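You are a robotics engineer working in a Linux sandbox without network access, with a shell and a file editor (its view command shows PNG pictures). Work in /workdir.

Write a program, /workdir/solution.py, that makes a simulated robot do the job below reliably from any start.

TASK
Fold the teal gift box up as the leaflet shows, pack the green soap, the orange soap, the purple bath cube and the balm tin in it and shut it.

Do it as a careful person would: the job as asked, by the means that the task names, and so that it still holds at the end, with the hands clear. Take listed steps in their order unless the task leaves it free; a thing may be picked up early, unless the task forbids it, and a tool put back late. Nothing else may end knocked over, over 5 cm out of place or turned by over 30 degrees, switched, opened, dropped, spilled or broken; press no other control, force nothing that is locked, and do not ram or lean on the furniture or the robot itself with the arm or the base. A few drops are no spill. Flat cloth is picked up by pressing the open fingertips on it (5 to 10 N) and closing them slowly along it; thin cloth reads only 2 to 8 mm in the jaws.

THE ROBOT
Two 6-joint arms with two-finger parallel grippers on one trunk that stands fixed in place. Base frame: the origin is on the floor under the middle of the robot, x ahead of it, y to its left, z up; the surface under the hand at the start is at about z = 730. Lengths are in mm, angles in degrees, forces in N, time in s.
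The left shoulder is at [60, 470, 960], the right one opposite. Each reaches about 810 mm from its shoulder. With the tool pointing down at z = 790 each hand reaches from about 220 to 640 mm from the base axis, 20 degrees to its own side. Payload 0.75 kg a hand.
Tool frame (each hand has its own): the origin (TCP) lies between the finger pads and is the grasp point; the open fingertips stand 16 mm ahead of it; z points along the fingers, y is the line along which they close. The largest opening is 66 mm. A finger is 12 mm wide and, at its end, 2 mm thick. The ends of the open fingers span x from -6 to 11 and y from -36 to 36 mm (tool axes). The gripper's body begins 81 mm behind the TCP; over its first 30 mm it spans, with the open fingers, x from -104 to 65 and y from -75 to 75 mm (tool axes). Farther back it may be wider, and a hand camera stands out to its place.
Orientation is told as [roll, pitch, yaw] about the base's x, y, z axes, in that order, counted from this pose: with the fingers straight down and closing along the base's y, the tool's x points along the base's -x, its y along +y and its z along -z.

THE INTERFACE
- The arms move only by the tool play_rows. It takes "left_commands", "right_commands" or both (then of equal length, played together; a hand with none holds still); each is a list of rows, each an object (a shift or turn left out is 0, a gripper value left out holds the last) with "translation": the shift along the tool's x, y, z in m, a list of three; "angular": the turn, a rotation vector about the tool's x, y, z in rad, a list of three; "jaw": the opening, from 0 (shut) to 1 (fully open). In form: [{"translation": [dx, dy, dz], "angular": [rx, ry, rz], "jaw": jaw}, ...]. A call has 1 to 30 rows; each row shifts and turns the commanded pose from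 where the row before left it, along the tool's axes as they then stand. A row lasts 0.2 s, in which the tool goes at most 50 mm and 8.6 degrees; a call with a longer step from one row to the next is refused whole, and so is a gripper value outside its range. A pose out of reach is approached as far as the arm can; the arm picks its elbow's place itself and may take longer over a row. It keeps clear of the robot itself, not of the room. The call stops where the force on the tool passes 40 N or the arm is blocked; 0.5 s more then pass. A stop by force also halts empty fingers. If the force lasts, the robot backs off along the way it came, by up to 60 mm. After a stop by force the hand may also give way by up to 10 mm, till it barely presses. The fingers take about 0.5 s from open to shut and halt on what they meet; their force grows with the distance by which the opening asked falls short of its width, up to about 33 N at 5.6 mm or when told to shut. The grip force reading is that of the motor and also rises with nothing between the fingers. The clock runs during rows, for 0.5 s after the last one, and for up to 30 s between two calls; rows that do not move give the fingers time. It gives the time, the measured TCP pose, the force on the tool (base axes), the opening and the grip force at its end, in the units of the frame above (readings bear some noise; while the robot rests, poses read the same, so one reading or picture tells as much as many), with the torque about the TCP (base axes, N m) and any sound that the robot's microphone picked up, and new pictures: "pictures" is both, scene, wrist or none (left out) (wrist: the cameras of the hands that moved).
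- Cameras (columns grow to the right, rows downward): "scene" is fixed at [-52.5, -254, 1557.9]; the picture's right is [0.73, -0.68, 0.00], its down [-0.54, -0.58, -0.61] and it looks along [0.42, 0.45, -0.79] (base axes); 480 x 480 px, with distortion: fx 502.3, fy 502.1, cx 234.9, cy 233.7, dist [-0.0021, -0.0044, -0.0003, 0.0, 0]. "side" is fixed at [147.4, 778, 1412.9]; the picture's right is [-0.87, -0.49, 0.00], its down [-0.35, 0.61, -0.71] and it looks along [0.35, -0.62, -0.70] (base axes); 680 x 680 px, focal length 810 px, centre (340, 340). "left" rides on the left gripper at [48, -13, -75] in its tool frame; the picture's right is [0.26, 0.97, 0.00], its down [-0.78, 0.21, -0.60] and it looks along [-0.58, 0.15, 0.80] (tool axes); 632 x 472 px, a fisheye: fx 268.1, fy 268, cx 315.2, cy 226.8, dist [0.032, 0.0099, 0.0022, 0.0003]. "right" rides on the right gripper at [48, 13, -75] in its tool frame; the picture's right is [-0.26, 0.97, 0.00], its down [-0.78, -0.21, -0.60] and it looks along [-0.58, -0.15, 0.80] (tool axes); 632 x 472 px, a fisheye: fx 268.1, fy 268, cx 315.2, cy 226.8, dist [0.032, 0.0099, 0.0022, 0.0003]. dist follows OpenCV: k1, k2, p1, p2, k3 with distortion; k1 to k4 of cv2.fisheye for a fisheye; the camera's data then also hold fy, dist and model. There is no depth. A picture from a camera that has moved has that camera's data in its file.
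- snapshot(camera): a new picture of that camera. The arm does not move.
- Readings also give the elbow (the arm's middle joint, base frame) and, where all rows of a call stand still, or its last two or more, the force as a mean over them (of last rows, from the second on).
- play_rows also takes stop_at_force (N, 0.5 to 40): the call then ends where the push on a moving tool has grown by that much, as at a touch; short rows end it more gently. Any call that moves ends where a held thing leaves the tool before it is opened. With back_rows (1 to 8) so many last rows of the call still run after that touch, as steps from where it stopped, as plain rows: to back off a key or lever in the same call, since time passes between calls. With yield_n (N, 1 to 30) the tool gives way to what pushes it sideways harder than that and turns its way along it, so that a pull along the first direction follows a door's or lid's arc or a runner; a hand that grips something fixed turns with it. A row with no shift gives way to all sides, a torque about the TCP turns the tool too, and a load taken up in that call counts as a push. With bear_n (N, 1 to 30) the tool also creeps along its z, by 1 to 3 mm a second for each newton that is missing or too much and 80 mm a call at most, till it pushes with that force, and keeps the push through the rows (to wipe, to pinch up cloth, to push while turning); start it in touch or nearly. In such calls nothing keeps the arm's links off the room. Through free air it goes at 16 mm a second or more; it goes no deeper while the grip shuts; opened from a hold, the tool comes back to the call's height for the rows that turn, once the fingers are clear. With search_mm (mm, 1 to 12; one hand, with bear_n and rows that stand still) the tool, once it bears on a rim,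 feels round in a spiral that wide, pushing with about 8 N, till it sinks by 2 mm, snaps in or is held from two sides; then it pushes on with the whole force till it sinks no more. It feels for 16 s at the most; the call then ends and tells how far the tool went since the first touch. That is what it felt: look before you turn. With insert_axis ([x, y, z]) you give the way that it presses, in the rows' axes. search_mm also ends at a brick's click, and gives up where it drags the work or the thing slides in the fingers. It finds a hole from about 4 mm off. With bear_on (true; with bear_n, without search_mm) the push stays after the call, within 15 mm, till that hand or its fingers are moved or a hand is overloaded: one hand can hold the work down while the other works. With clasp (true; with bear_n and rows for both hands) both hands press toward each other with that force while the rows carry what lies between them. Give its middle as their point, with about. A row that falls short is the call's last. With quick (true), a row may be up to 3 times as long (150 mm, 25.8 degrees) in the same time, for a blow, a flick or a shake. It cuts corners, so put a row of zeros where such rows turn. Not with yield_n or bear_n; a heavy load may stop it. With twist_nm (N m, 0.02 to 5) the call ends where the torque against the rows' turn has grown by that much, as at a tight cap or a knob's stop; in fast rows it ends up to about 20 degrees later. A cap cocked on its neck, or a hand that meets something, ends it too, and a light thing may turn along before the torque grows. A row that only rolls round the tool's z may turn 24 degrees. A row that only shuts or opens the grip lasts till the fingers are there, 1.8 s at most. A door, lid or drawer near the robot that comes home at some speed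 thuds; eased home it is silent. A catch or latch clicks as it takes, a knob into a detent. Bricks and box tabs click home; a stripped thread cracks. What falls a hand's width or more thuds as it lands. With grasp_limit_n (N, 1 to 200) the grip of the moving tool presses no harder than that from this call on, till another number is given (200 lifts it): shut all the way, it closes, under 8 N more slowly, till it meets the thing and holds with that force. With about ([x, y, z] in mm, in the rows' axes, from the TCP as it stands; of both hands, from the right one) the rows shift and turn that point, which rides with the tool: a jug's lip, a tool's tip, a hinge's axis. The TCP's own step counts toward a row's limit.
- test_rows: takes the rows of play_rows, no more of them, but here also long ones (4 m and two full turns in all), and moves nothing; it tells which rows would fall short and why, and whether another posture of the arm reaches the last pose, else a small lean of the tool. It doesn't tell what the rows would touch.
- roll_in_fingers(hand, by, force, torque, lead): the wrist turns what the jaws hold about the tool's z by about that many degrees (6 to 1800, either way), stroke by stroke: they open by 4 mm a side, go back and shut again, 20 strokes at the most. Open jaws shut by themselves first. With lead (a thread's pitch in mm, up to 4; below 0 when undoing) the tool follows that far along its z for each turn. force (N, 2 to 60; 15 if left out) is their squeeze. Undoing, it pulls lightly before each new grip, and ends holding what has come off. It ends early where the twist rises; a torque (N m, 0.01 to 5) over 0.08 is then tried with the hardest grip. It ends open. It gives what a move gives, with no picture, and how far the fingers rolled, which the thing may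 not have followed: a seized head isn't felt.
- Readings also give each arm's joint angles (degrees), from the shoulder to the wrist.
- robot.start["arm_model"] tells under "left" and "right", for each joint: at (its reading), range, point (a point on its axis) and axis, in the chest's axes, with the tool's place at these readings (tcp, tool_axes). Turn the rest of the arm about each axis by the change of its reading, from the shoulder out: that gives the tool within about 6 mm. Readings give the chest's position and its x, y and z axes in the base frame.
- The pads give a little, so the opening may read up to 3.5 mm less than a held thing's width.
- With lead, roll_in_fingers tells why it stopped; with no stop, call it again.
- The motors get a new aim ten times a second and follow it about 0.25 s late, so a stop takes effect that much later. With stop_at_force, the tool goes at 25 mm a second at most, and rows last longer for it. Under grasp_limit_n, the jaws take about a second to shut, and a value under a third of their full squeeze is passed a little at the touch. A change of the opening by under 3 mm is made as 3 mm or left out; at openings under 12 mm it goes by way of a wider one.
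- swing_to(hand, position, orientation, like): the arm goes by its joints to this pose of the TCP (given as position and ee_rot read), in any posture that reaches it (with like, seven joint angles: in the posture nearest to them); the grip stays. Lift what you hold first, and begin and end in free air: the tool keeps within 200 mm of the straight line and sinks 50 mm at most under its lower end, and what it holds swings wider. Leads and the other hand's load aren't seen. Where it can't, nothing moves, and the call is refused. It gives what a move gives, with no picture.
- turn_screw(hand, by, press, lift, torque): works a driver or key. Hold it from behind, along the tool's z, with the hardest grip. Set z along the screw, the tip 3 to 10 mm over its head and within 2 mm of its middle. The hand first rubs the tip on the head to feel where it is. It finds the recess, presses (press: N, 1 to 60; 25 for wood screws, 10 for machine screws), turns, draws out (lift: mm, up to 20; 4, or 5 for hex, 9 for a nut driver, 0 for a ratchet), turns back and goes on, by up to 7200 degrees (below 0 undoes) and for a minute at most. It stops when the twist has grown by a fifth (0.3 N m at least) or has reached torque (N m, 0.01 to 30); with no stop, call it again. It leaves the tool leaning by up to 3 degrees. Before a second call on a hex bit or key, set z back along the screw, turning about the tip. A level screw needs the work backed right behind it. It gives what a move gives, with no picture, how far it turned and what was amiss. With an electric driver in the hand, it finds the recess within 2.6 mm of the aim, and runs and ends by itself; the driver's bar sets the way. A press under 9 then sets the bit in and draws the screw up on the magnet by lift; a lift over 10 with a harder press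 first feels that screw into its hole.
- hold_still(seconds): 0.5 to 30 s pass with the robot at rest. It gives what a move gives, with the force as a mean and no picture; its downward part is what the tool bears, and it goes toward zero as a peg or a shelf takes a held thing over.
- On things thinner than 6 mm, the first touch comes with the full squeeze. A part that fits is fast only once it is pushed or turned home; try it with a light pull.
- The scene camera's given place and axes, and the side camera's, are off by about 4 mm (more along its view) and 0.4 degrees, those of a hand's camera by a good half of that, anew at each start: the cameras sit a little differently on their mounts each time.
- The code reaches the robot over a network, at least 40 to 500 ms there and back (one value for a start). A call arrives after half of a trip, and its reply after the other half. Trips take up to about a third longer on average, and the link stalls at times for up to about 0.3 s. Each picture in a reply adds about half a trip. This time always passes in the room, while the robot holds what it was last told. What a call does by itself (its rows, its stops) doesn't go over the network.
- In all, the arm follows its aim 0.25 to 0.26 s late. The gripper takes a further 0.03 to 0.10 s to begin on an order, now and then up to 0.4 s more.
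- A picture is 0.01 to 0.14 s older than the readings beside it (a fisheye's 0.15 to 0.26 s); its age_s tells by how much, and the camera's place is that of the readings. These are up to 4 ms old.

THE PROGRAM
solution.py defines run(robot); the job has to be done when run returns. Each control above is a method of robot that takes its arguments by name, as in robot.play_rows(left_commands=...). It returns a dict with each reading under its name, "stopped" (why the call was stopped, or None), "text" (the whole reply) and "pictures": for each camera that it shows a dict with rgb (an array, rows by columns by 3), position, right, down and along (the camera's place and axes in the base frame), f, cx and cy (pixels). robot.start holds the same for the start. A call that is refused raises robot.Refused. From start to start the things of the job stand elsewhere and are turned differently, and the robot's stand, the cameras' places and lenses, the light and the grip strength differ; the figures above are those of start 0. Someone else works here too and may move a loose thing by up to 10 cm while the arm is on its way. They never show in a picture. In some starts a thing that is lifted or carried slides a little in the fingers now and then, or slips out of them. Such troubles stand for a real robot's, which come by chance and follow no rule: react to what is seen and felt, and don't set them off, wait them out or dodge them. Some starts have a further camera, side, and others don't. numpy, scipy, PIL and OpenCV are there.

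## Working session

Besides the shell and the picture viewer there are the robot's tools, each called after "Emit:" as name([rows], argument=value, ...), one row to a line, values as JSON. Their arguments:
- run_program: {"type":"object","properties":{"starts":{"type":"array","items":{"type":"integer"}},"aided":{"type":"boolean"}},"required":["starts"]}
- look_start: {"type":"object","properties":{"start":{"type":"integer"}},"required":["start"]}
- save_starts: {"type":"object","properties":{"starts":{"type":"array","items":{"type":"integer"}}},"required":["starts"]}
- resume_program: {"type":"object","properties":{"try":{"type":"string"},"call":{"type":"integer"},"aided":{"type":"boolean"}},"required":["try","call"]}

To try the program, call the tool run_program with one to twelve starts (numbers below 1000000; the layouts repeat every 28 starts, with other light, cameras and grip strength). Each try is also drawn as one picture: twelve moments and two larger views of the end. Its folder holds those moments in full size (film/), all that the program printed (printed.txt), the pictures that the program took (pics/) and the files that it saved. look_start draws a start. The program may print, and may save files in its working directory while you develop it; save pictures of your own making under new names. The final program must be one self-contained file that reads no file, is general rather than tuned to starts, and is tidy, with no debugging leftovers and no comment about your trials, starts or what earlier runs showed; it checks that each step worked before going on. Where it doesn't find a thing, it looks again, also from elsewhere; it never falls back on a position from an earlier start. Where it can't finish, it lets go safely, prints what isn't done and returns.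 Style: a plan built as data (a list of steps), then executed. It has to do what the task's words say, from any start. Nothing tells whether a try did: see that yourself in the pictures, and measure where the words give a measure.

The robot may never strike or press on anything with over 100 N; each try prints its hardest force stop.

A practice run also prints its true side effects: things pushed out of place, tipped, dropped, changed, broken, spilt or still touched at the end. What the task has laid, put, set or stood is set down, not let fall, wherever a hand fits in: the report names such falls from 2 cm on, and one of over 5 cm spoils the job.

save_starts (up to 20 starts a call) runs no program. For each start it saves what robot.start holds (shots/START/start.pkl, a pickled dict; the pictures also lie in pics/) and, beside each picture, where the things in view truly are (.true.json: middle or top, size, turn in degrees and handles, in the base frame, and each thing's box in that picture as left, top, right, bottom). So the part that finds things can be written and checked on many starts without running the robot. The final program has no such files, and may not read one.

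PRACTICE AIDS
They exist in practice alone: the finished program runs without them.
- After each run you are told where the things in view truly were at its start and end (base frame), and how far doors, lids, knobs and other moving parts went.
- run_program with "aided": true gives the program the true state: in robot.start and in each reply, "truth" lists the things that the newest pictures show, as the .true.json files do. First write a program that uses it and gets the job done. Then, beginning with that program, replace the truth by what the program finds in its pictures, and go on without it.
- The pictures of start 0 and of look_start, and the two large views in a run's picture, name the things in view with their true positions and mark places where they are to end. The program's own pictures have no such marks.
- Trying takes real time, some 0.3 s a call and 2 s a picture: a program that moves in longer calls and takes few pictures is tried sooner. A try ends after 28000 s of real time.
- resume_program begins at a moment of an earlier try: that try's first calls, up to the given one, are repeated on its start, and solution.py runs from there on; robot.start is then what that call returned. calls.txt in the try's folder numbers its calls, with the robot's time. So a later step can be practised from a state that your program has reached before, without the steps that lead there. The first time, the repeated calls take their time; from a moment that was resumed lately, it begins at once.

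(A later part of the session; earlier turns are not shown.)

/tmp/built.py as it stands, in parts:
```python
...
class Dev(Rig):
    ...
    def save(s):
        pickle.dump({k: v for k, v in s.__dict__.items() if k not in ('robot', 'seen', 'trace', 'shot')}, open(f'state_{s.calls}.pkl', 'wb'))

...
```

Emit:
run_program(starts=[15,17,19,21,24,25,2,7], aided=true)

```text
start 15: the program ran to its end; ended at 232 s after 137 calls; force stops 0; side effects: gift box lid is still touched; picture: runs/047_start15/film.png
truly, at the start (base frame, mm): teal gift box middle [446.0, 249.0, 731.0], turned 1.0 degrees; green soap middle [330.0, -125.0, 747.0], turned 44.0 degrees; teal gift box inside top [446.0, 250.0, 732.0], turned 1.0 degrees; orange soap middle [450.0, -134.0, 747.0], turned 37.0 degrees; purple bath cube middle [395.0, -70.0, 747.0], turned 46.0 degrees; balm tin middle [384.0, -190.0, 747.0], turned 40.0 degrees; teal gift box left front ear middle [329.0, 161.0, 731.0], turned to -0.0 degrees (shut 90.0, open 0.0); teal gift box front wall middle [447.0, 162.0, 731.0], turned to -0.0 degrees (shut 90.0, open 0.0); teal gift box wall top middle [447.0, 133.0, 731.0], turned to 0.0 degrees (shut 90.0, open 0.0); teal gift box left side middle [328.0, 248.0, 731.0], turned to -0.0 degrees (shut 90.0, open 0.0); teal gift box inner wall middle [448.0, 104.0, 731.0], turned to 0.0 degrees (shut 90.0, open 0.0); teal gift box left back ear middle [327.0, 334.0, 731.0], turned to 0.0 degrees (shut 90.0, open 0.0); bamboo soap board middle [390.0, -130.0, 734.0], turned 40.0 degrees; teal gift box back wall middle [445.0, 336.0, 731.0], turned to -0.0 degrees (shut 90.0, open 0.0); teal gift box right front ear middle [565.0, 164.0, 731.0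], turned to -0.0 degrees (shut 90.0, open 0.0); teal gift box right side middle [564.0, 250.0, 731.0], turned to -0.0 degrees (shut 90.0, open 0.0)
truly, at the end (base frame, mm): teal gift box middle [460.0, 90.0, 1035.0], turned -28.0 degrees; green soap middle [330.0, -125.0, 747.0], turned 44.0 degrees; teal gift box inside top [459.0, 91.0, 1036.0], turned -28.0 degrees; orange soap middle [450.0, -134.0, 747.0], turned 37.0 degrees; purple bath cube middle [395.0, -70.0, 747.0], turned 46.0 degrees; balm tin middle [384.0, -190.0, 747.0], turned 40.0 degrees; teal gift box left lid wing middle [475.0, 275.0, 954.0], turned to 1.4 degrees (shut 90.0, open 0.0); teal gift box lid middle [519.0, 247.0, 1048.0], turned to -14.1 degrees (shut 90.0, open 0.0); teal gift box lid flap middle [548.0, 318.0, 1052.0], turned to 29.2 degrees (shut 90.0, open 0.0); teal gift box left back ear middle [424.0, 201.0, 950.0], turned to 0.2 degrees (shut 90.0, open 0.0); teal gift box back wall middle [483.0, 173.0, 1046.0], turned to -2.2 degrees (shut 90.0, open 0.0); teal gift box right lid wing middle [564.0, 227.0, 1143.0], turned to 7.8 degrees (shut 90.0, open 0.0); teal gift box left side middle [401.0, 118.0, 939.0], turned to 23.1 degrees (shut 90.0, open 0.0); teal gift box right back ear middle [526.0, 147.0, 1152.0], turned to 0.6 degrees (shut 90.0, open 0.0); teal gift box inner wall middle [414.0, -46.0, 1022.0], turned to 20.3 degrees (shut 90.0, open 0.0); bamboo soap board middle [390.0, -130.0, 734.0], turned 40.0 degrees
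truly, parts that move: teal gift box left front ear turns from 90 (shut) to 0 (open) degrees: -0 at the start, -0 to 0.3 on the way, 0.3 at the end; teal gift box front wall turns from 90 (shut) to 0 (open) degrees: -0 at the start, -0.3 to 0.2 on the way, 0.1 at the end; teal gift box wall top turns from 90 (shut) to 0 (open) degrees: 0 at the start, 0 to 9.2 on the way, -0 at the end; teal gift box left side turns from 90 (shut) to 0 (open) degrees: -0 at the start, -0.1 to 52.6 on the way, 23.1 at the end; teal gift box inner wall turns from 90 (shut) to 0 (open) degrees: 0 at the start, -0.1 to 47.2 on the way, 20.3 at the end; teal gift box left back ear turns from 90 (shut) to 0 (open) degrees: 0 at the start, 0 to 0.4 on the way, 0.2 at the end; teal gift box back wall turns from 90 (shut) to 0 (open) degrees: -0 at the start, -2.2 to 2.1 on the way, -2.2 at the end; teal gift box right front ear turns from 90 (shut) to 0 (open) degrees: -0 at the start, -0.2 to 0.1 on the way, -0.2 at the end

start 17: the program ran to its end; ended at 165 s after 98 calls; force stops 0; side effects: gift box lid is still touched; picture: runs/047_start17/film.png
truly, at the start (base frame, mm): teal gift box middle [468.0, 186.0, 731.0], turned -13.0 degrees; green soap middle [426.0, -84.0, 747.0], turned -59.0 degrees; teal gift box inside top [468.0, 188.0, 732.0], turned -13.0 degrees; orange soap middle [391.0, -199.0, 747.0], turned -66.0 degrees; purple bath cube middle [466.0, -160.0, 747.0], turned -57.0 degrees; balm tin middle [352.0, -122.0, 747.0], turned -63.0 degrees; bamboo soap board middle [409.0, -141.0, 734.0], turned -63.0 degrees; teal gift box left side middle [353.0, 213.0, 731.0], turned to -0.0 degrees (shut 90.0, open 0.0); teal gift box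 left front ear middle [334.0, 129.0, 731.0], turned to -0.0 degrees (shut 90.0, open 0.0); teal gift box front wall middle [449.0, 102.0, 731.0], turned to -0.0 degrees (shut 90.0, open 0.0); teal gift box left back ear middle [373.0, 297.0, 731.0], turned to 0.0 degrees (shut 90.0, open 0.0); teal gift box wall top middle [442.0, 73.0, 731.0], turned to -0.0 degrees (shut 90.0, open 0.0); teal gift box back wall middle [488.0, 271.0, 731.0], turned to -0.0 degrees (shut 90.0, open 0.0); teal gift box inner wall middle [435.0, 45.0, 731.0], turned to 0.0 degrees (shut 90.0, open 0.0); teal gift box left lid wing middle [403.0, 379.0, 731.0], turned to 0.0 degrees (shut 90.0, open 0.0); teal gift box right side middle [583.0, 160.0, 731.0], turned to -0.0 degrees (shut 90.0, open 0.0)
truly, at the end (base frame, mm): teal gift box middle [481.0, 26.0, 1040.0], turned -31.0 degrees; green soap middle [426.0, -84.0, 747.0], turned -59.0 degrees; teal gift box inside top [481.0, 27.0, 1041.0], turned -31.0 degrees; orange soap middle [391.0, -199.0, 747.0], turned -66.0 degrees; purple bath cube middle [466.0, -160.0, 747.0], turned -57.0 degrees; balm tin middle [352.0, -122.0, 747.0], turned -63.0 degrees; teal gift box left lid wing middle [510.0, 209.0, 958.0], turned to 22.5 degrees (shut 90.0, open 0.0); teal gift box lid middle [558.0, 177.0, 1047.0], turned to -3.5 degrees (shut 90.0, open 0.0); teal gift box lid flap middle [595.0, 247.0, 1050.0], turned to 6.6 degrees (shut 90.0, open 0.0); teal gift box left back ear middle [463.0, 136.0, 948.0], turned to 0.1 degrees (shut 90.0, open 0.0); teal gift box back wall middle [518.0, 104.0, 1045.0], turned to -2.1 degrees (shut 90.0, open 0.0); teal gift box right lid wing middle [601.0, 154.0, 1143.0], turned to 6.3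 degrees (shut 90.0, open 0.0); teal gift box left side middle [427.0, 58.0, 942.0], turned to 19.6 degrees (shut 90.0, open 0.0); teal gift box inner wall middle [414.0, -101.0, 1036.0], turned to 19.3 degrees (shut 90.0, open 0.0); teal gift box right back ear middle [565.0, 75.0, 1149.0], turned to 0.1 degrees (shut 90.0, open 0.0); teal gift box wall top middle [433.0, -80.0, 1033.0], turned to 1.7 degrees (shut 90.0, open 0.0)
truly, parts that move: teal gift box left side turns from 90 (shut) to 0 (open) degrees: -0 at the start, -0 to 50.9 on the way, 19.6 at the end; teal gift box left front ear turns from 90 (shut) to 0 (open) degrees: -0 at the start, -0 to 1.3 on the way, 1.3 at the end; teal gift box front wall turns from 90 (shut) to 0 (open) degrees: -0 at the start, -0.1 to -0 on the way, 0 at the end; teal gift box left back ear turns from 90 (shut) to 0 (open) degrees: 0 at the start, 0 to 0.1 on the way, 0.1 at the end; teal gift box wall top turns from 90 (shut) to 0 (open) degrees: -0 at the start, -0 to 12.6 on the way, 1.7 at the end; teal gift box back wall turns from 90 (shut) to 0 (open) degrees: -0 at the start, -2.1 to 0.2 on the way, -2.1 at the end; teal gift box inner wall turns from 90 (shut) to 0 (open) degrees: 0 at the start, 0 to 44.4 on the way, 19.3 at the end; teal gift box left lid wing turns from 90 (shut) to 0 (open) degrees: 0 at the start, 0 to 22.5 on the way, 22.5 at the end

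start 19: the program ran to its end; ended at 186 s after 114 calls; force stops 0; side effects: none; picture: runs/047_start19/film.png
truly, at the start (base frame, mm): teal gift box middle [380.0, 225.0, 731.0], turned -8.0 degrees; green soap middle [463.0, -88.0, 747.0], turned -146.0 degrees; teal gift box inside top [380.0, 226.0, 732.0], turned -8.0 degrees; orange soap middle [346.0, -58.0, 747.0], turned -153.0 degrees; purple bath cube middle [388.0, -131.0, 747.0], turned -144.0 degrees; balm tin middle [421.0, -15.0, 747.0], turned -150.0 degrees; teal gift box front wall middle [368.0, 139.0, 731.0], turned to -0.0 degrees (shut 90.0, open 0.0); teal gift box wall top middle [364.0, 110.0, 731.0], turned to -0.0 degrees (shut 90.0, open 0.0); teal gift box inner wall middle [360.0, 81.0, 731.0], turned to 0.0 degrees (shut 90.0, open 0.0); teal gift box right front ear middle [485.0, 123.0, 731.0], turned to -0.0 degrees (shut 90.0, open 0.0); teal gift box right side middle [497.0, 209.0, 731.0], turned to -0.0 degrees (shut 90.0, open 0.0); teal gift box left front ear middle [251.0, 155.0, 731.0], turned to -0.0 degrees (shut 90.0, open 0.0); teal gift box left side middle [263.0, 241.0, 731.0], turned to -0.0 degrees (shut 90.0, open 0.0); teal gift box back wall middle [392.0, 311.0, 731.0], turned to -0.0 degrees (shut 90.0, open 0.0); bamboo soap board middle [404.0, -73.0, 734.0], turned -150.0 degrees; teal gift box right back ear middle [508.0, 294.0, 731.0], turned to 0.0 degrees (shut 90.0, open 0.0)
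truly, at the end (base frame, mm): teal gift box middle [375.0, 220.0, 731.0], turned -7.0 degrees; green soap middle [463.0, -89.0, 747.0], turned -146.0 degrees; teal gift box inside top [375.0, 221.0, 732.0], turned -7.0 degrees; orange soap middle [346.0, -59.0, 747.0], turned -153.0 degrees; purple bath cube middle [388.0, -132.0, 747.0], turned -144.0 degrees; balm tin middle [421.0, -16.0, 747.0], turned -150.0 degrees; teal gift box left lid wing middle [289.0, 404.0, 732.0], turned to 1.4 degrees (shut 90.0, open 0.0); teal gift box left back ear middle [268.0, 319.0, 732.0], turned to 0.1 degrees (shut 90.0, open 0.0); teal gift box lid middle [395.0, 389.0, 731.0], turned to 0.1 degrees (shut 90.0, open 0.0); teal gift box lid flap middle [404.0, 465.0, 741.0], turned to 25.3 degrees (shut 90.0, open 0.0); teal gift box back wall middle [385.0, 306.0, 731.0], turned to -0.0 degrees (shut 90.0, open 0.0); teal gift box left side middle [258.0, 234.0, 732.0], turned to 1.2 degrees (shut 90.0, open 0.0); teal gift box right lid wing middle [502.0, 379.0, 734.0], turned to 7.6 degrees (shut 90.0, open 0.0); teal gift box right back ear middle [501.0, 292.0, 740.0], turned to 0.0 degrees (shut 90.0, open 0.0); bamboo soap board middle [404.0, -74.0, 734.0], turned -150.0 degrees; teal gift box left front ear middle [248.0, 148.0, 732.0], turned to 0.9 degrees (shut 90.0, open 0.0)
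truly, parts that move: teal gift box front wall turns from 90 (shut) to 0 (open) degrees: -0 at the start, -6.4 to 1 on the way, 0.7 at the end; teal gift box wall top turns from 90 (shut) to 0 (open) degrees: -0 at the start, -0 to 21.2 on the way, 8.3 at the end; teal gift box inner wall turns from 90 (shut) to 0 (open) degrees: 0 at the start, -0.7 to 28.8 on the way, 16.6 at the end; teal gift box right front ear turns from 90 (shut) to 0 (open) degrees: -0 at the start, -0 to 1.3 on the way, 1.2 at the end; teal gift box right side turns from 90 (shut) to 0 (open) degrees: -0 at the start, -0 to 21.1 on the way, 20.5 at the end; teal gift box left front ear turns from 90 (shut) to 0 (open) degrees: -0 at the start, -0 to 1.1 on the way, 0.9 at the end; teal gift box left side turns from 90 (shut) to 0 (open) degrees: -0 at the start, -0 to 1.2 on the way, 1.2 at the end; teal gift box back wall turns from 90 (shut) to 0 (open) degrees: -0 at the start, -1.4 to -0 on the way, -0 at the end

start 21: the program ran to its end; ended at 195 s after 125 calls; force stops 0; side effects: none; picture: runs/047_start21/film.png
truly, at the start (base frame, mm): teal gift box middle [449.0, 206.0, 731.0], turned -23.0 degrees; green soap middle [346.0, -134.0, 747.0], turned 20.0 degrees; teal gift box inside top [450.0, 207.0, 732.0], turned -23.0 degrees; orange soap middle [453.0, -191.0, 747.0], turned 13.0 degrees; purple bath cube middle [429.0, -110.0, 747.0], turned 22.0 degrees; balm tin middle [370.0, -215.0, 747.0], turned 16.0 degrees; teal gift box left front ear middle [307.0, 172.0, 731.0], turned to -0.0 degrees (shut 90.0, open 0.0); teal gift box left side middle [340.0, 252.0, 731.0], turned to -0.0 degrees (shut 90.0, open 0.0); teal gift box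 front wall middle [416.0, 126.0, 731.0], turned to -0.0 degrees (shut 90.0, open 0.0); teal gift box wall top middle [404.0, 99.0, 731.0], turned to 0.0 degrees (shut 90.0, open 0.0); teal gift box inner wall middle [393.0, 72.0, 731.0], turned to 0.0 degrees (shut 90.0, open 0.0); teal gift box left back ear middle [374.0, 331.0, 731.0], turned to 0.0 degrees (shut 90.0, open 0.0); teal gift box back wall middle [483.0, 286.0, 731.0], turned to -0.0 degrees (shut 90.0, open 0.0); teal gift box right front ear middle [524.0, 80.0, 731.0], turned to -0.0 degrees (shut 90.0, open 0.0); teal gift box right side middle [558.0, 160.0, 731.0], turned to -0.0 degrees (shut 90.0, open 0.0); bamboo soap board middle [400.0, -162.0, 734.0], turned 16.0 degrees
truly, at the end (base frame, mm): teal gift box middle [451.0, 197.0, 731.0], turned -22.0 degrees; green soap middle [346.0, -134.0, 747.0], turned 20.0 degrees; teal gift box inside top [452.0, 198.0, 732.0], turned -22.0 degrees; orange soap middle [453.0, -191.0, 747.0], turned 13.0 degrees; purple bath cube middle [429.0, -110.0, 747.0], turned 22.0 degrees; balm tin middle [370.0, -215.0, 747.0], turned 16.0 degrees; teal gift box left lid wing middle [415.0, 397.0, 736.0], turned to 14.5 degrees (shut 90.0, open 0.0); teal gift box left back ear middle [374.0, 320.0, 739.0], turned to 0.0 degrees (shut 90.0, open 0.0); teal gift box lid middle [514.0, 355.0, 731.0], turned to 0.0 degrees (shut 90.0, open 0.0); teal gift box lid flap middle [542.0, 427.0, 740.0], turned to 23.5 degrees (shut 90.0, open 0.0); teal gift box back wall middle [483.0, 278.0, 731.0], turned to -0.0 degrees (shut 90.0, open 0.0); teal gift box left side middle [343.0, 240.0, 739.0], turned to 17.0 degrees (shut 90.0, open 0.0); bamboo soap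 board middle [400.0, -162.0, 734.0], turned 16.0 degrees; teal gift box right lid wing middle [614.0, 319.0, 737.0], turned to 18.4 degrees (shut 90.0, open 0.0); teal gift box right back ear middle [592.0, 234.0, 731.0], turned to 0.1 degrees (shut 90.0, open 0.0); teal gift box left front ear middle [311.0, 160.0, 739.0], turned to 0.1 degrees (shut 90.0, open 0.0)
truly, parts that move: teal gift box left front ear turns from 90 (shut) to 0 (open) degrees: -0 at the start, -0 to 0.1 on the way, 0.1 at the end; teal gift box left side turns from 90 (shut) to 0 (open) degrees: -0 at the start, -0 to 52.8 on the way, 17 at the end; teal gift box front wall turns from 90 (shut) to 0 (open) degrees: -0 at the start, -0 to 0.2 on the way, -0 at the end; teal gift box wall top turns from 90 (shut) to 0 (open) degrees: 0 at the start, 0 to 1 on the way, 0.9 at the end; teal gift box inner wall turns from 90 (shut) to 0 (open) degrees: 0 at the start, 0 to 1.1 on the way, 1 at the end; teal gift box left back ear turns from 90 (shut) to 0 (open) degrees: 0 at the start, 0 to 0 on the way, 0 at the end; teal gift box back wall turns from 90 (shut) to 0 (open) degrees: -0 at the start, -0.1 to 0.1 on the way, -0 at the end; teal gift box right front ear turns from 90 (shut) to 0 (open) degrees: -0 at the start, -0 to 0.1 on the way, 0.1 at the end

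start 24: the program ran to its end; ended at 184 s after 84 calls; force stops 0; side effects: none; picture: runs/047_start24/film.png
truly, at the start (base frame, mm): teal gift box middle [494.0, 263.0, 731.0], turned -8.0 degrees; green soap middle [410.0, -122.0, 747.0], turned 88.0 degrees; teal gift box inside top [494.0, 264.0, 732.0], turned -8.0 degrees; orange soap middle [502.0, -45.0, 747.0], turned 81.0 degrees; purple bath cube middle [419.0, -36.0, 747.0], turned 90.0 degrees; balm tin middle [493.0, -130.0, 747.0], turned 84.0 degrees; teal gift box left front ear middle [366.0, 193.0, 731.0], turned to -0.0 degrees (shut 90.0, open 0.0); bamboo soap board middle [456.0, -83.0, 734.0], turned 84.0 degrees; teal gift box left side middle [377.0, 279.0, 731.0], turned to -0.0 degrees (shut 90.0, open 0.0); teal gift box front wall middle [483.0, 177.0, 731.0], turned to -0.0 degrees (shut 90.0, open 0.0); teal gift box wall top middle [479.0, 148.0, 731.0], turned to 0.0 degrees (shut 90.0, open 0.0); teal gift box inner wall middle [475.0, 119.0, 731.0], turned to 0.0 degrees (shut 90.0, open 0.0); teal gift box left back ear middle [389.0, 364.0, 731.0], turned to 0.0 degrees (shut 90.0, open 0.0); teal gift box back wall middle [506.0, 349.0, 731.0], turned to -0.0 degrees (shut 90.0, open 0.0); teal gift box right front ear middle [599.0, 161.0, 731.0], turned to -0.0 degrees (shut 90.0, open 0.0); teal gift box right side middle [611.0, 247.0, 731.0], turned to -0.0 degrees (shut 90.0, open 0.0)
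truly, at the end (base frame, mm): teal gift box middle [483.0, 160.0, 734.0], turned -129.0 degrees; green soap middle [410.0, -122.0, 747.0], turned 88.0 degrees; teal gift box inside top [484.0, 159.0, 735.0], turned -129.0 degrees; orange soap middle [496.0, -48.0, 747.0], turned 89.0 degrees; purple bath cube middle [419.0, -36.0, 747.0], turned 90.0 degrees; teal gift box left front ear middle [491.0, 306.0, 731.0], turned to 0.9 degrees (shut 90.0, open 0.0); teal gift box left side middle [558.0, 251.0, 732.0], turned to 1.3 degrees (shut 90.0, open 0.0); teal gift box front wall middle [416.0, 215.0, 734.0], turned to 0.4 degrees (shut 90.0, open 0.0); teal gift box wall top middle [393.0, 234.0, 734.0], turned to 2.7 degrees (shut 90.0, open 0.0); teal gift box left back ear middle [624.0, 196.0, 733.0], turned to 0.7 degrees (shut 90.0, open 0.0); teal gift box inner wall middle [371.0, 252.0, 737.0], turned to 4.6 degrees (shut 90.0, open 0.0); teal gift box back wall middle [550.0, 105.0, 736.0], turned to 0.3 degrees (shut 90.0, open 0.0); bamboo soap board middle [456.0, -83.0, 734.0], turned 84.0 degrees; teal gift box left lid wing middle [685.0, 133.0, 734.0], turned to 1.4 degrees (shut 90.0, open 0.0); teal gift box right front ear middle [341.0, 124.0, 738.0], turned to 0.6 degrees (shut 90.0, open 0.0); teal gift box right side middle [408.0, 69.0, 738.0], turned to 1.2 degrees (shut 90.0, open 0.0)
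truly, parts that move: teal gift box left front ear turns from 90 (shut) to 0 (open) degrees: -0 at the start, -0 to 0.9 on the way, 0.9 at the end; teal gift box left side turns from 90 (shut) to 0 (open) degrees: -0 at the start, -0 to 4.7 on the way, 1.3 at the end; teal gift box front wall turns from 90 (shut) to 0 (open) degrees: -0 at the start, -6.5 to 8 on the way, 0.4 at the end; teal gift box wall top turns from 90 (shut) to 0 (open) degrees: 0 at the start, 0 to 14.3 on the way, 2.7 at the end; teal gift box inner wall turns from 90 (shut) to 0 (open) degrees: 0 at the start, 0 to 15.8 on the way, 4.6 at the end; teal gift box left back ear turns from 90 (shut) to 0 (open) degrees: 0 at the start, -1.6 to 0.7 on the way, 0.7 at the end; teal gift box back wall turns from 90 (shut) to 0 (open) degrees: -0 at the start, -1.5 to 1.2 on the way, 0.3 at the end; teal gift box right front ear turns from 90 (shut) to 0 (open) degrees: -0 at the start, -0 to 2.4 on the way, 0.6 at the end

start 25: the program ran to its end; ended at 166 s after 82 calls; force stops 0; side effects: none; picture: runs/047_start25/film.png
truly, at the start (base frame, mm): teal gift box middle [442.0, 369.0, 731.0], turned -10.0 degrees; green soap middle [360.0, -48.0, 747.0], turned 67.0 degrees; teal gift box inside top [442.0, 370.0, 732.0], turned -10.0 degrees; orange soap middle [473.0, -10.0, 747.0], turned 60.0 degrees; purple bath cube middle [399.0, 28.0, 747.0], turned 69.0 degrees; balm tin middle [434.0, -86.0, 747.0], turned 63.0 degrees; teal gift box wall top middle [422.0, 255.0, 731.0], turned to -0.0 degrees (shut 90.0, open 0.0); teal gift box front wall middle [427.0, 284.0, 731.0], turned to -0.0 degrees (shut 90.0, open 0.0); teal gift box inner wall middle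 [417.0, 226.0, 731.0], turned to 0.0 degrees (shut 90.0, open 0.0); teal gift box left front ear middle [311.0, 304.0, 731.0], turned to -0.0 degrees (shut 90.0, open 0.0); teal gift box left side middle [325.0, 390.0, 731.0], turned to -0.0 degrees (shut 90.0, open 0.0); teal gift box right front ear middle [543.0, 263.0, 731.0], turned to -0.0 degrees (shut 90.0, open 0.0); teal gift box right side middle [558.0, 349.0, 731.0], turned to -0.0 degrees (shut 90.0, open 0.0); teal gift box back wall middle [457.0, 454.0, 731.0], turned to -0.0 degrees (shut 90.0, open 0.0); teal gift box left back ear middle [341.0, 474.0, 731.0], turned to 0.0 degrees (shut 90.0, open 0.0); bamboo soap board middle [417.0, -29.0, 734.0], turned 63.0 degrees
truly, at the end (base frame, mm): teal gift box middle [418.0, 358.0, 731.0], turned -99.0 degrees; green soap middle [360.0, -48.0, 747.0], turned 67.0 degrees; teal gift box inside top [419.0, 357.0, 732.0], turned -99.0 degrees; orange soap middle [473.0, -10.0, 747.0], turned 60.0 degrees; purple bath cube middle [399.0, 28.0, 747.0], turned 69.0 degrees; balm tin middle [434.0, -86.0, 747.0], turned 63.0 degrees; teal gift box left side middle [436.0, 474.0, 731.0], turned to -0.0 degrees (shut 90.0, open 0.0); teal gift box left back ear middle [521.0, 461.0, 731.0], turned to 0.4 degrees (shut 90.0, open 0.0); teal gift box back wall middle [504.0, 344.0, 731.0], turned to -0.0 degrees (shut 90.0, open 0.0); teal gift box left front ear middle [350.0, 487.0, 732.0], turned to 1.0 degrees (shut 90.0, open 0.0); teal gift box left lid wing middle [605.0, 437.0, 731.0], turned to 1.3 degrees (shut 90.0, open 0.0); teal gift box front wall middle [332.0, 371.0, 731.0], turned to 0.5 degrees (shut 90.0, open 0.0); teal gift box lid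 middle [586.0, 332.0, 731.0], turned to 0.0 degrees (shut 90.0, open 0.0); teal gift box inner wall middle [280.0, 379.0, 748.0], turned to 32.7 degrees (shut 90.0, open 0.0); teal gift box wall top middle [303.0, 375.0, 732.0], turned to 5.0 degrees (shut 90.0, open 0.0); teal gift box right side middle [400.0, 241.0, 731.0], turned to 0.8 degrees (shut 90.0, open 0.0)
truly, parts that move: teal gift box wall top turns from 90 (shut) to 0 (open) degrees: -0 at the start, -0 to 16.1 on the way, 5 at the end; teal gift box front wall turns from 90 (shut) to 0 (open) degrees: -0 at the start, -6.6 to 1.3 on the way, 0.5 at the end; teal gift box inner wall turns from 90 (shut) to 0 (open) degrees: 0 at the start, 0 to 37.9 on the way, 32.7 at the end; teal gift box left front ear turns from 90 (shut) to 0 (open) degrees: -0 at the start, -0 to 1.1 on the way, 1 at the end; teal gift box left side turns from 90 (shut) to 0 (open) degrees: -0 at the start, -0 to -0 on the way, -0 at the end; teal gift box right front ear turns from 90 (shut) to 0 (open) degrees: -0 at the start, -0 to 5.1 on the way, 3.4 at the end; teal gift box right side turns from 90 (shut) to 0 (open) degrees: -0 at the start, -0 to 1.3 on the way, 0.8 at the end; teal gift box back wall turns from 90 (shut) to 0 (open) degrees: -0 at the start, -1.6 to 3.1 on the way, -0 at the end

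start 2: the program ran to its end; ended at 201 s after 128 calls; force stops 0; side effects: none; picture: runs/047_start2/film.png
truly, at the start (base frame, mm): teal gift box middle [374.0, 193.0, 731.0], turned 17.0 degrees; green soap middle [288.0, -146.0, 747.0], turned 74.0 degrees; teal gift box inside top [374.0, 194.0, 732.0], turned 17.0 degrees; orange soap middle [396.0, -94.0, 747.0], turned 67.0 degrees; purple bath cube middle [317.0, -65.0, 747.0], turned 76.0 degrees; balm tin middle [367.0, -175.0, 747.0], turned 70.0 degrees; bamboo soap board middle [342.0, -120.0, 734.0], turned 70.0 degrees; teal gift box left front ear middle [287.0, 76.0, 731.0], turned to -0.0 degrees (shut 90.0, open 0.0); teal gift box left side middle [261.0, 159.0, 731.0], turned to -0.0 degrees (shut 90.0, open 0.0); teal gift box front wall middle [400.0, 110.0, 731.0], turned to -0.0 degrees (shut 90.0, open 0.0); teal gift box wall top middle [408.0, 82.0, 731.0], turned to 0.0 degrees (shut 90.0, open 0.0); teal gift box inner wall middle [417.0, 55.0, 731.0], turned to 0.0 degrees (shut 90.0, open 0.0); teal gift box left back ear middle [237.0, 241.0, 731.0], turned to 0.0 degrees (shut 90.0, open 0.0); teal gift box back wall middle [349.0, 276.0, 731.0], turned to -0.0 degrees (shut 90.0, open 0.0); teal gift box right front ear middle [512.0, 145.0, 731.0], turned to -0.0 degrees (shut 90.0, open 0.0); teal gift box right side middle [487.0, 228.0, 731.0], turned to -0.0 degrees (shut 90.0, open 0.0)
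truly, at the end (base frame, mm): teal gift box middle [352.0, 199.0, 731.0], turned 19.0 degrees; green soap middle [288.0, -146.0, 747.0], turned 74.0 degrees; teal gift box inside top [351.0, 201.0, 732.0], turned 19.0 degrees; orange soap middle [396.0, -94.0, 747.0], turned 67.0 degrees; purple bath cube middle [317.0, -65.0, 747.0], turned 76.0 degrees; balm tin middle [367.0, -175.0, 747.0], turned 70.0 degrees; teal gift box right lid wing middle [395.0, 397.0, 741.0], turned to 28.9 degrees (shut 90.0, open 0.0); teal gift box lid middle [297.0, 360.0, 731.0], turned to 0.0 degrees (shut 90.0, open 0.0); teal gift box right back ear middle [435.0, 319.0, 734.0], turned to 0.1 degrees (shut 90.0, open 0.0); teal gift box lid flap middle [272.0, 434.0, 736.0], turned to 13.7 degrees (shut 90.0, open 0.0); teal gift box back wall middle [324.0, 281.0, 731.0], turned to -0.1 degrees (shut 90.0, open 0.0); teal gift box right side middle [463.0, 237.0, 734.0], turned to 7.0 degrees (shut 90.0, open 0.0); teal gift box left lid wing middle [194.0, 328.0, 731.0], turned to 0.1 degrees (shut 90.0, open 0.0); bamboo soap board middle [342.0, -120.0, 734.0], turned 70.0 degrees; teal gift box left back ear middle [212.0, 243.0, 731.0], turned to 0.1 degrees (shut 90.0, open 0.0); teal gift box right front ear middle [491.0, 155.0, 734.0], turned to 0.4 degrees (shut 90.0, open 0.0)
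truly, parts that move: teal gift box left front ear turns from 90 (shut) to 0 (open) degrees: -0 at the start, -0 to 0.6 on the way, 0.6 at the end; teal gift box left side turns from 90 (shut) to 0 (open) degrees: -0 at the start, -0 to 0.1 on the way, 0 at the end; teal gift box front wall turns from 90 (shut) to 0 (open) degrees: -0 at the start, -0.4 to 0.5 on the way, 0.2 at the end; teal gift box wall top turns from 90 (shut) to 0 (open) degrees: 0 at the start, 0 to 9.7 on the way, 0.3 at the end; teal gift box inner wall turns from 90 (shut) to 0 (open) degrees: 0 at the start, -0.2 to 47 on the way, 19.5 at the end; teal gift box left back ear turns from 90 (shut) to 0 (open) degrees: 0 at the start, 0 to 0.1 on the way, 0.1 at the end; teal gift box back wall turns from 90 (shut) to 0 (open) degrees: -0 at the start, -0.2 to 0.1 on the way, -0.1 at the end; teal gift box right front ear turns from 90 (shut) to 0 (open) degrees: -0 at the start, -0 to 0.4 on the way, 0.4 at the end

start 7: the program ran to its end; ended at 146 s after 72 calls; force stops 0; side effects: none; picture: runs/047_start7/film.png
truly, at the start (base frame, mm): teal gift box middle [418.0, 128.0, 731.0], turned -15.0 degrees; green soap middle [402.0, -349.0, 747.0], turned 126.0 degrees; teal gift box inside top [419.0, 130.0, 732.0], turned -15.0 degrees; orange soap middle [428.0, -232.0, 747.0], turned 119.0 degrees; purple bath cube middle [357.0, -276.0, 747.0], turned 128.0 degrees; balm tin middle [473.0, -305.0, 747.0], turned 122.0 degrees; bamboo soap board middle [415.0, -291.0, 734.0], turned 122.0 degrees; teal gift box left front ear middle [283.0, 74.0, 731.0], turned to -0.0 degrees (shut 90.0, open 0.0); teal gift box wall top middle [389.0, 16.0, 731.0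], turned to 0.0 degrees (shut 90.0, open 0.0); teal gift box inner wall middle [382.0, -12.0, 731.0], turned to 0.0 degrees (shut 90.0, open 0.0); teal gift box front wall middle [396.0, 44.0, 731.0], turned to -0.0 degrees (shut 90.0, open 0.0); teal gift box left side middle [304.0, 158.0, 731.0], turned to -0.0 degrees (shut 90.0, open 0.0); teal gift box left back ear middle [326.0, 241.0, 731.0], turned to 0.0 degrees (shut 90.0, open 0.0); teal gift box right front ear middle [510.0, 15.0, 731.0], turned to -0.0 degrees (shut 90.0, open 0.0); teal gift box back wall middle [440.0, 212.0, 731.0], turned to -0.0 degrees (shut 90.0, open 0.0); teal gift box right side middle [533.0, 99.0, 731.0], turned to -0.0 degrees (shut 90.0, open 0.0)
truly, at the end (base frame, mm): teal gift box middle [571.0, 472.0, 765.0], turned -51.0 degrees; green soap middle [402.0, -349.0, 747.0], turned 126.0 degrees; teal gift box inside top [572.0, 473.0, 766.0], turned -51.0 degrees; orange soap middle [428.0, -232.0, 747.0], turned 119.0 degrees; purple bath cube middle [357.0, -276.0, 747.0], turned 128.0 degrees; balm tin middle [473.0, -305.0, 747.0], turned 122.0 degrees; bamboo soap board middle [415.0, -291.0, 734.0], turned 122.0 degrees; teal gift box right front ear middle [577.0, 327.0, 779.0], turned to 0.8 degrees (shut 90.0, open 0.0); teal gift box inner wall middle [460.0, 382.0, 760.0], turned to 26.2 degrees (shut 90.0, open 0.0); teal gift box wall top middle [483.0, 398.0, 752.0], turned to -0.7 degrees (shut 90.0, open 0.0); teal gift box front wall middle [505.0, 417.0, 756.0], turned to -1.9 degrees (shut 90.0, open 0.0); teal gift box right side middle [644.0, 382.0, 787.0], turned to 0.9 degrees (shut 90.0, open 0.0); gift box leaflet middle [802.0, 102.0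, 863.0], turned -95.0 degrees; teal gift box left front ear middle [433.0, 508.0, 736.0], turned to 2.2 degrees (shut 90.0, open 0.0); teal gift box right back ear middle [709.0, 437.0, 796.0], turned to 1.1 degrees (shut 90.0, open 0.0); small yellow t-shirt middle [658.0, 481.0, 752.0], its own corners (two of the hem, then the upper outer ends) [[594.0, 497.0, 732.0], [623.0, 410.0, 732.0], [654.0, 383.0, 731.0], [613.0, 561.0, 731.0]], the middle of its top edge [757.0, 457.0, 732.0], 21% lying open
truly, parts that move: teal gift box left front ear turns from 90 (shut) to 0 (open) degrees: -0 at the start, -0 to 2.4 on the way, 2.2 at the end; teal gift box wall top turns from 90 (shut) to 0 (open) degrees: 0 at the start, -0.7 to 11.8 on the way, -0.7 at the end; teal gift box inner wall turns from 90 (shut) to 0 (open) degrees: 0 at the start, 0 to 42.4 on the way, 26.2 at the end; teal gift box front wall turns from 90 (shut) to 0 (open) degrees: -0 at the start, -8.5 to -0 on the way, -1.9 at the end; teal gift box left side turns from 90 (shut) to 0 (open) degrees: -0 at the start, -1.3 to -0 on the way, -0.4 at the end; teal gift box left back ear turns from 90 (shut) to 0 (open) degrees: 0 at the start, 0 to 0 on the way, 0 at the end; teal gift box right front ear turns from 90 (shut) to 0 (open) degrees: -0 at the start, -0 to 1.1 on the way, 0.8 at the end; teal gift box back wall turns from 90 (shut) to 0 (open) degrees: -0 at the start, -3.9 to -0 on the way, -1.9 at the end
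```

```bash
cd /workdir; for s in 15 17 19 21 24 25 2 7; do sed "s/^/$s: /" runs/047_start$s/lever.txt; done | cut -c1-150; tail -n 22 runs/047_start17/trace.txt | cut -c1-200
```

```text
15: 5 iw 2 | t0 | sq w9.2 g9 F20 | end w-4.9 g0 F17 a0
15: 0 iw 21 | t2 | sq w8.3 g6 F20 | end w2.6 g6 F15 a56
15: 1 rs 14 | t0 | sq w8.9 g8 F20 | end w-2.7 g0 F15 a14
15: 2 flap 0 | t0 | sq w10.2 g7 F21 | end w-3.7 g0 F18 a0
15: 3 flap 29 | t0 | sq w8.6 g4 F22 | end w4.0 g6 F30 a55
15: 4 rlw 8 | t0 | sq w11.3 g11 F16 | end w-1.4 g0 F12 a8
15: 5 ls 17 | t0 | sq w5.6 g2 F18 | end w1.9 g2 F22 a53
17: 3 iw 21 | t0 | sq w7.1 g8 F23 | end w2.6 g3 F21 a53
17: 4 flap 6 | t0 | sq w9.5 g6 F17 | end w-4.9 g0 F14 a6
17: 5 rlw 6 | t0 | sq w8.8 g5 F19 | end w-1.8 g0 F11 a6
17: 0 ls 17 | t0 | sq w4.6 g1 F18 | end w0.1 g6 F24 a51
19: 1 iw 4 | t0 | sq w9.1 g10 F21 | end w-5.7 g0 F19 a0
19: 2 iw 25 | t4 | sq w8.7 g13 F20 | end w1.3 g2 F19 a50
19: 3 rs 21 | t0 | sq w6.7 g7 F20 | STOP stopped in row 13 (left hand): the held  | end w-1.5 g0 F3 a21
19: 4 flap 6 | t0 | sq w10.2 g8 F19 | end w-4.6 g0 F13 a6
19: 5 flap 25 | t4 | sq w13.1 g7 F22 | end w5.4 g4 F24 a64
19: 0 rlw 8 | t0 | sq w9.4 g6 F21 | end w-2.8 g0 F15 a8
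19: 1 llw 1 | t0 | sq w8.3 g0 F19 | end w-3.5 g0 F17 a0
21: 1 iw 2 | t0 | sq w7.8 g4 F19 | end w-3.8 g0 F15 a0
21: 2 flap 0 | t0 | sq w10.0 g6 F19 | end w-4.2 g0 F17 a0
21: 3 flap 24 | t0 | sq w10.0 g5 F20 | end w4.5 g3 F26 a56
21: 4 rlw 18 | t0 | sq w10.5 g8 F17 | end w-1.7 g0 F7 a18
21: 5 ls 0 | t0 | sq w6.0 g4 F22 | end w-7.3 g0 F18 a0
21: 0 ls 17 | t1 | sq w6.9 g4 F23 | end w1.4 g8 F26 a53
21: 1 llw 14 | t0 | sq w7.3 g1 F15 | end w-2.0 g0 F17 a14
2: 5 iw 3 | t0 | sq w8.7 g9 F20 | end w-5.4 g0 F14 a1
2: 0 iw 20 | t2 | sq w7.6 g13 F21 | end w3.1 g5 F18 a57
2: 1 rs 1 | t0 | sq w11.1 g12 F20 | end w-5.2 g0 F18 a1
2: 2 rs 7 | t1 | sq w9.6 g13 F21 | end w-4.8 g0 F16 a7
2: 3 flap 6 | t0 | sq w9.8 g8 F31 | end w-2.8 g0 F28 a6
2: 4 flap 14 | t4 | sq w12.0 g5 F20 | end w-2.0 g0 F13 a14
2: 5 rlw 3 | t0 | sq w9.8 g9 F20 | end w-4.7 g0 F15 a3
2: 0 rlw 29 | t3 | sq w12.7 g11 F24 | end w4.6 g5 F18 a64
76 t128    look l approach:1013 1.00  ls=16 iw=21 flap=6 rlw=7 @479 188 -12 moved[ 0.4  1.  -0.3] err[ 0.6 -1.4 -0.3]
77 t130 L  1 [-106  187   25][-2  0 90] e[2 0 1] F[-8  0  4] w62.1
78 t131 L settle:873 4 [-106  187    6][-2  0 90] e[2 0 0] F[-4 -1  5] w62.1
79 t131    look l settle:875 0.91  ls=16 iw=21 flap=6 rlw=7 @479 188 -12 moved[-0.1 -0.  -0. ] err[ 0.5 -1.4 -0.4]
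80 t133 L settle:873 3 [-105  187    6][-2  0 90] e[3 0 0] F[2 0 5] w62.1
81 t134 L settle:873 3 [-106  187    5][-2  0 90] e[ 2  0 -1] F[3 1 2] w62.1
82 t136 L  4 [-111  186    0][-1  0 90] e[-3  0  0] F[-4  1 19] w61.8
83 t137 L  1 [-109  186    0][-2  0 90] e[-1  0  0] F[-5  1 16] w55.4
84 t141 L  13 [-101  187   18][46  0 90] e[-5  0 -2] F[ 0  0 -1] w43.5 !! stopped in row 13 (left hand): the held thing left the tool; the commanded pose is now the measured one {}
86 t142 L  3 [-98 187  30][37  0 90] e[6 0 5] F[13  0 -6] w65.9
87 t143 L release:753 2 [-101  186   30][35  0 90] e[3 0 4] F[13  0 -5] w65.9
88 t144 L  3 [-99 187  83][22  0 90] e[4 0 3] F[12  1 -4] w65.9
89 t149 L hover>travel:831 18 [-98 183 168][ 0 -1 12] e[ 1 -1  4] F[12  0 -2] w65.9
90 t149    look l  0.00 LOST ls=16/20 iw=21 bw=0/-2 lid=-0/-4 flap=6 rlw=7 llw=20/22~14 @479 188 -12 moved[0. 0. 0.] err[ 245.5 -116.4   79.6] TILT62
91 t153 L inspect>hover>travel:831 12 [ 45  11 166][ 0  0 12] e[-2  0  1] F[-17   6  -3] w65.9
92 t153    look l inspect:1003 0.00 LOST ls=16/20 iw=21 bw=0/-2 lid=-0/-4 flap=6 rlw=7 llw=20/22~14 @479 188 -12 moved[0. 0. 0.] err[140.5  82.6  78.6] TILT62
93 t156 L inspect>hover>travel:831 9 [ 40  29 204][ 0  0 37] e[2 0 0] F[20 -6  2] w65.9
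94 t156    look l inspect:1003 0.00 LOST ls=16/20 iw=21 bw=0/-2 lid=-0/-4 flap=6 rlw=7 llw=20/22~16 @479 188 -12 moved[0. 0. 0.] err[ 89.5 133.6  53.6] TILT62
95 t160 L inspect>hover>travel:831 12 [ 47 -11 245][  0   0 -12] e[0 0 1] F[-18   7  -5] w65.9
96 t160    look l inspect:1003 0.00 LOST ls=16/20 iw=21 bw=0/-2 lid=-0/-4 flap=6 rlw=7 llw=20/22~23 @479 188 -12 moved[0. 0. 0.] err[161.5  17.6 102.6] TILT62
97 t165 L inspect>hover>travel:831 15 [ 15  46 244][ 0  0 72] e[0 0 0] F[18 -6  3] w65.9
98 t165    look l inspect:1003 0.09 LOST ls=16/20 iw=21/19 bw=0/-2 lid=-0/-4 flap=6 rlw=7 llw=20/22~29 @479 188 -12 moved[0. 0. 0.] err[ -2.5 161.6  18.6] TILT62
```

View /workdir/runs/047_start17/film.png

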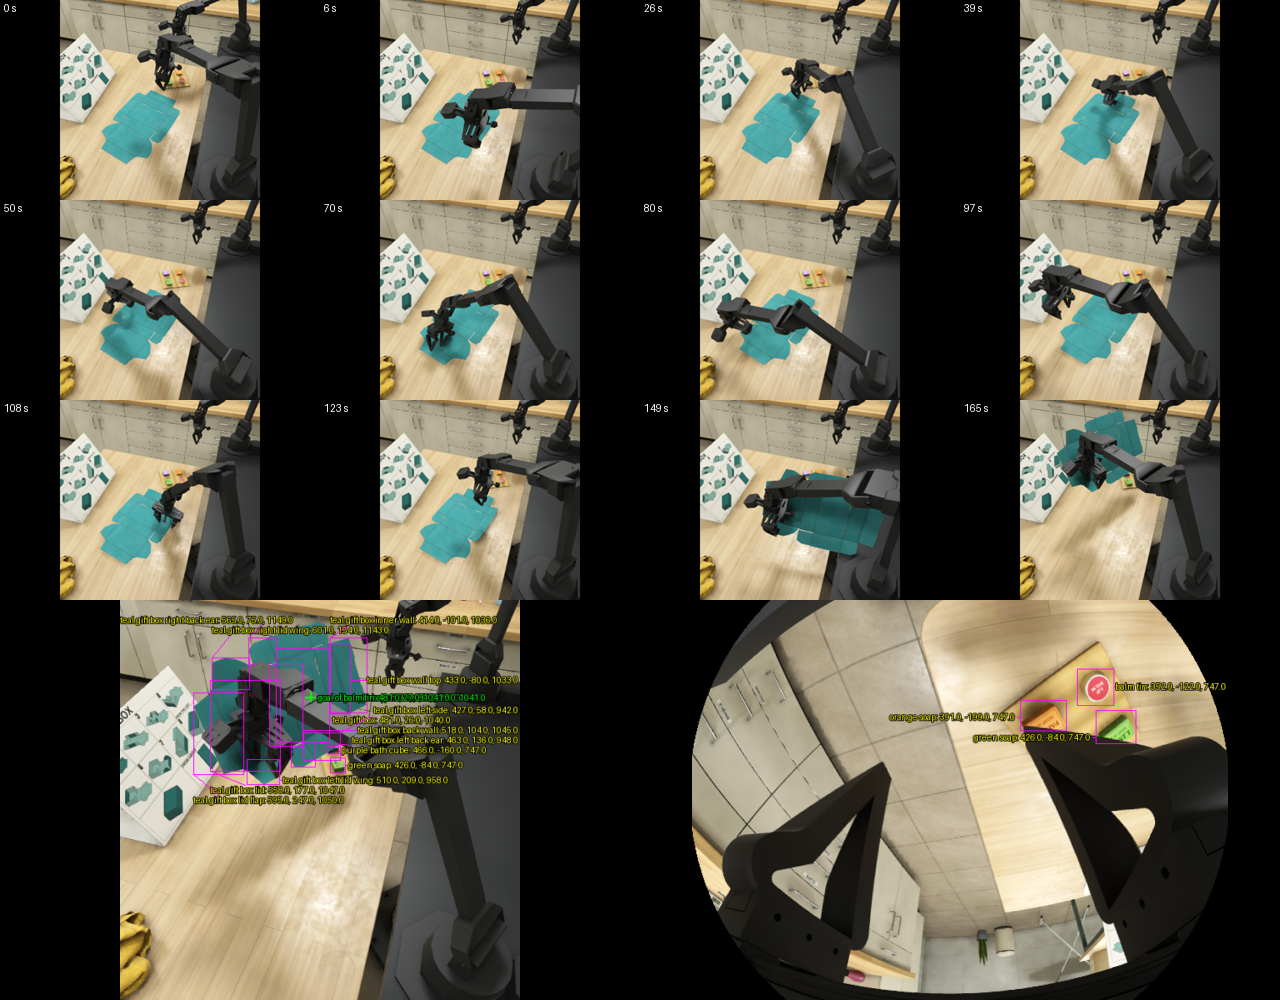

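```bash
cd /workdir; ls runs/047_start17/pics | tail -n 16 | tr '\n' ' '; for s in 15 24 25 7; do echo; echo == $s; grep -n -B9 -m1 'TILT' runs/047_start$s/trace.txt | cut -c1-170 | cut -d- -f2-; done
```

```text
096_left.json 096_left.png 100_left.json 100_left.png 107_left.json 107_left.png 113_left.json 113_left.png 115_left.json 115_left.png 117_left.json 117_left.png 120_left.json 120_left.png 122_left.json 122_left.png 
== 15
119 t198    look l settle:875 0.97  rs=15 ls=17 iw=20 flap=29 rlw=10/8~3 @441 269 0 moved[-0.  -0.1 -0. ] err[0.5 8.9 1.4]
120 t200 L settle:873 3 [-109  186    5][-1  0 90] e[-1  0  0] F[-3  0  5] w61.8
121 t201 L  4 [-111  187    0][-1  0 90] e[-3  1  0] F[-2  2 22] w60.5
122 t202 L  1 [-110  187    0][-1  0 90] e[-1  1  0] F[-2  2 16] w54.8
123 t206 L  13 [-96 187  17][46  0 90] e[ 0  1 -4] F[-13   1  17] w42.2
125 t208 L  3 [-101  186   27][37  0 90] e[ 3 -1  2] F[ 8  0 -6] w66.0
126 t209 L release:753 2 [-102  186   28][36  0 90] e[ 2 -1  3] F[10  0 -5] w66.0
127 t210 L  3 [-100  184   82][23  0 90] e[ 3 -3  2] F[ 9  1 -4] w66.0
128 t215 L hover>travel:831 18 [-97 182 167][-1 -1  2] e[ 2 -4  3] F[11 -1  3] w66.0
0/-29 flap=29 rlw=10/8~3 llw=20/1~14 @441 269 0 moved[0. 0. 0.] err[267.5 -49.1  87.4] TILT69

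== 24
16 t33 L settle:873 3 [  -1 -142    3][2 0 0] e[-1  1 -2] F[-9  7  3] w65.9
17 t34 L settle:873 3 [  -1 -143    3][2 0 0] e[-1  0 -2] F[-12   8   2] w65.9
18 t36 L  4 [   0 -143    1][2 0 0] e[0 0 1] F[-5  4 20] w65.5
19 t37 L  1 [   0 -143    1][2 0 0] e[ 0 -1  1] F[ 1  0 20] w60.1
20 t40 L  8 [  -1 -130   20][-45  -1  -1] e[-1  0 -2] F[ 1 -2 15] w49.6
22 t42 L  3 [  -1 -136   24][-37   0   0] e[-1  1 -2] F[-2  2 -4] w65.9
23 t43 L release:753 2 [   0 -136   24][-36   0   0] e[ 0  1 -1] F[-1  1 -6] w65.9
24 t45 L  3 [   1 -134   84][-23   0   0] e[ 1  1 -2] F[-2  1 -7] w65.9
25 t47 L hover>travel:831 10 [ -11 -119  164][0 0 7] e[1 1 0] F[-12   7  -2] w65.9
0/-5 wt=-0/3 iw=20/5~14 @495 270 -7 moved[0. 0. 0.] err[27.2 27.2 -5.7] TILT53

== 25
14 t27 L settle:873 4 [   1 -143    5][1 0 0] e[1 0 0] F[ 1 -1  4] w66.0
15 t27    look l settle:875 0.75   @437 354 -12 moved[ 0.4 -0.2  0.1] err[ -4.9 -15.1  -1.5]
16 t29 L  4 [  -1 -142    0][2 0 0] e[-1  1  1] F[-8  3 21] w66.0
17 t30 L  1 [   0 -140    1][2 0 0] e[0 3 1] F[-11   6  21] w61.5
18 t34 L  13 [   0 -129   22][-45   0   0] e[-1  1  0] F[-10   0  28] w57.5
20 t35 L  3 [   0 -136   24][-38   0   0] e[ 0  1 -2] F[ 6 -1 -7] w65.5
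21 t36 L release:753 2 [  -2 -137   24][-36   0   0] e[-2  0 -2] F[ 2  1 -6] w65.5
22 t38 L  3 [  -1 -136   84][-23   0   0] e[-1  0 -2] F[-3  2 -6] w65.5
23 t40 L hover>travel:831 11 [ -13 -121  163][ 0  0 11] e[-1  0 -1] F[-11   5  -2] w65.5
0/-5 wt=-0/5 iw=20/33~14 @437 354 -12 moved[0. 0. 0.] err[ 30.1   4.9 -12.5] TILT53

== 7
14 t28 L settle:873 4 [   0 -144    7][1 0 0] e[ 0 -1  2] F[ 5 -4  4] w66.0
15 t28    look l settle:875 0.66   @416 133 -14 moved[0.1 0.1 0. ] err[-1.6  4.8  0.8]
16 t31 L  4 [  -1 -143    1][1 0 0] e[-1  0  1] F[  9 -10  21] w66.0
17 t32 L  1 [  -1 -142    1][2 0 0] e[-1  0  1] F[ 6 -7 20] w61.5
18 t35 L  13 [  -1 -130   23][-45   0   0] e[-1 -1  1] F[ 2 -4 25] w57.4
20 t37 L  3 [  -2 -137   25][-36   0   0] e[-2  0  0] F[-2  2 -4] w66.0
21 t38 L release:753 2 [  -2 -137   25][-36   0   0] e[-2  0  0] F[-1  1 -4] w66.0
22 t39 L  3 [  -2 -136   84][-23   0   0] e[-2 -1 -2] F[-2  1 -7] w66.0
23 t42 L hover>travel:831 10 [ -12 -122  163][ 0  0 14] e[-1 -1 -1] F[-15  13  -3] w66.0
0/-8 wt=-0/2 iw=20/35~14 bw=0/-4 @416 133 -14 moved[0. 0. 0.] err[ 38.4  11.8 -13.2] TILT44
```

```bash
cd /workdir; ls runs/047_start25/pics | grep png | head -14 | tr '\n' ' '; python3 - <<'EOF'
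from PIL import Image
import glob
def pick(run, n):
    f=sorted(glob.glob(f'runs/{run}/pics/*_left.png')); return f
a=pick('047_start25',0); b=pick('047_start17',0); c=pick('047_start7',0)
print([x[-12:-9] for x in a]); print([x[-12:-9] for x in b]); print([x[-12:-9] for x in c])
EOF
```

```text
000_left.png 000_right.png 000_scene.png 000_side.png 004_scene.png 005_side.png 007_left.png 010_left.png 013_left.png 015_left.png 019_left.png 024_left.png 030_left.png 033_left.png ['000', '007', '010', '013', '015', '019', '024', '030', '033', '036', '038', '041', '044', '047', '049', '052', '054', '057', '060', '063', '065', '068', '070', '073', '075', '078', '080', '083', '085', '088', '090', '093', '095', '098', '100', '102', '105']
['000', '007', '010', '013', '015', '019', '024', '031', '034', '041', '044', '049', '055', '058', '062', '067', '074', '077', '080', '086', '094', '096', '100', '107', '113', '115', '117', '120', '122']
['000', '007', '010', '013', '015', '019', '024', '030', '032', '035', '037', '040', '043', '045', '048', '050', '053', '056', '059', '061', '064', '066', '069', '072', '074', '077', '079', '082', '084', '087', '089', '092']
```

```bash
cd /workdir; python3 - <<'EOF'
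from PIL import Image
fs=['047_start25/pics/019','047_start25/pics/024','047_start17/pics/094','047_start7/pics/024']
m=Image.new('RGB',(1264,944))
for i,f in enumerate(fs): m.paste(Image.open(f'runs/{f}_left.png'),(632*(i%2),472*(i//2)))
m.save('/tmp/m0.png')
EOF
```

```text
(no output)
```

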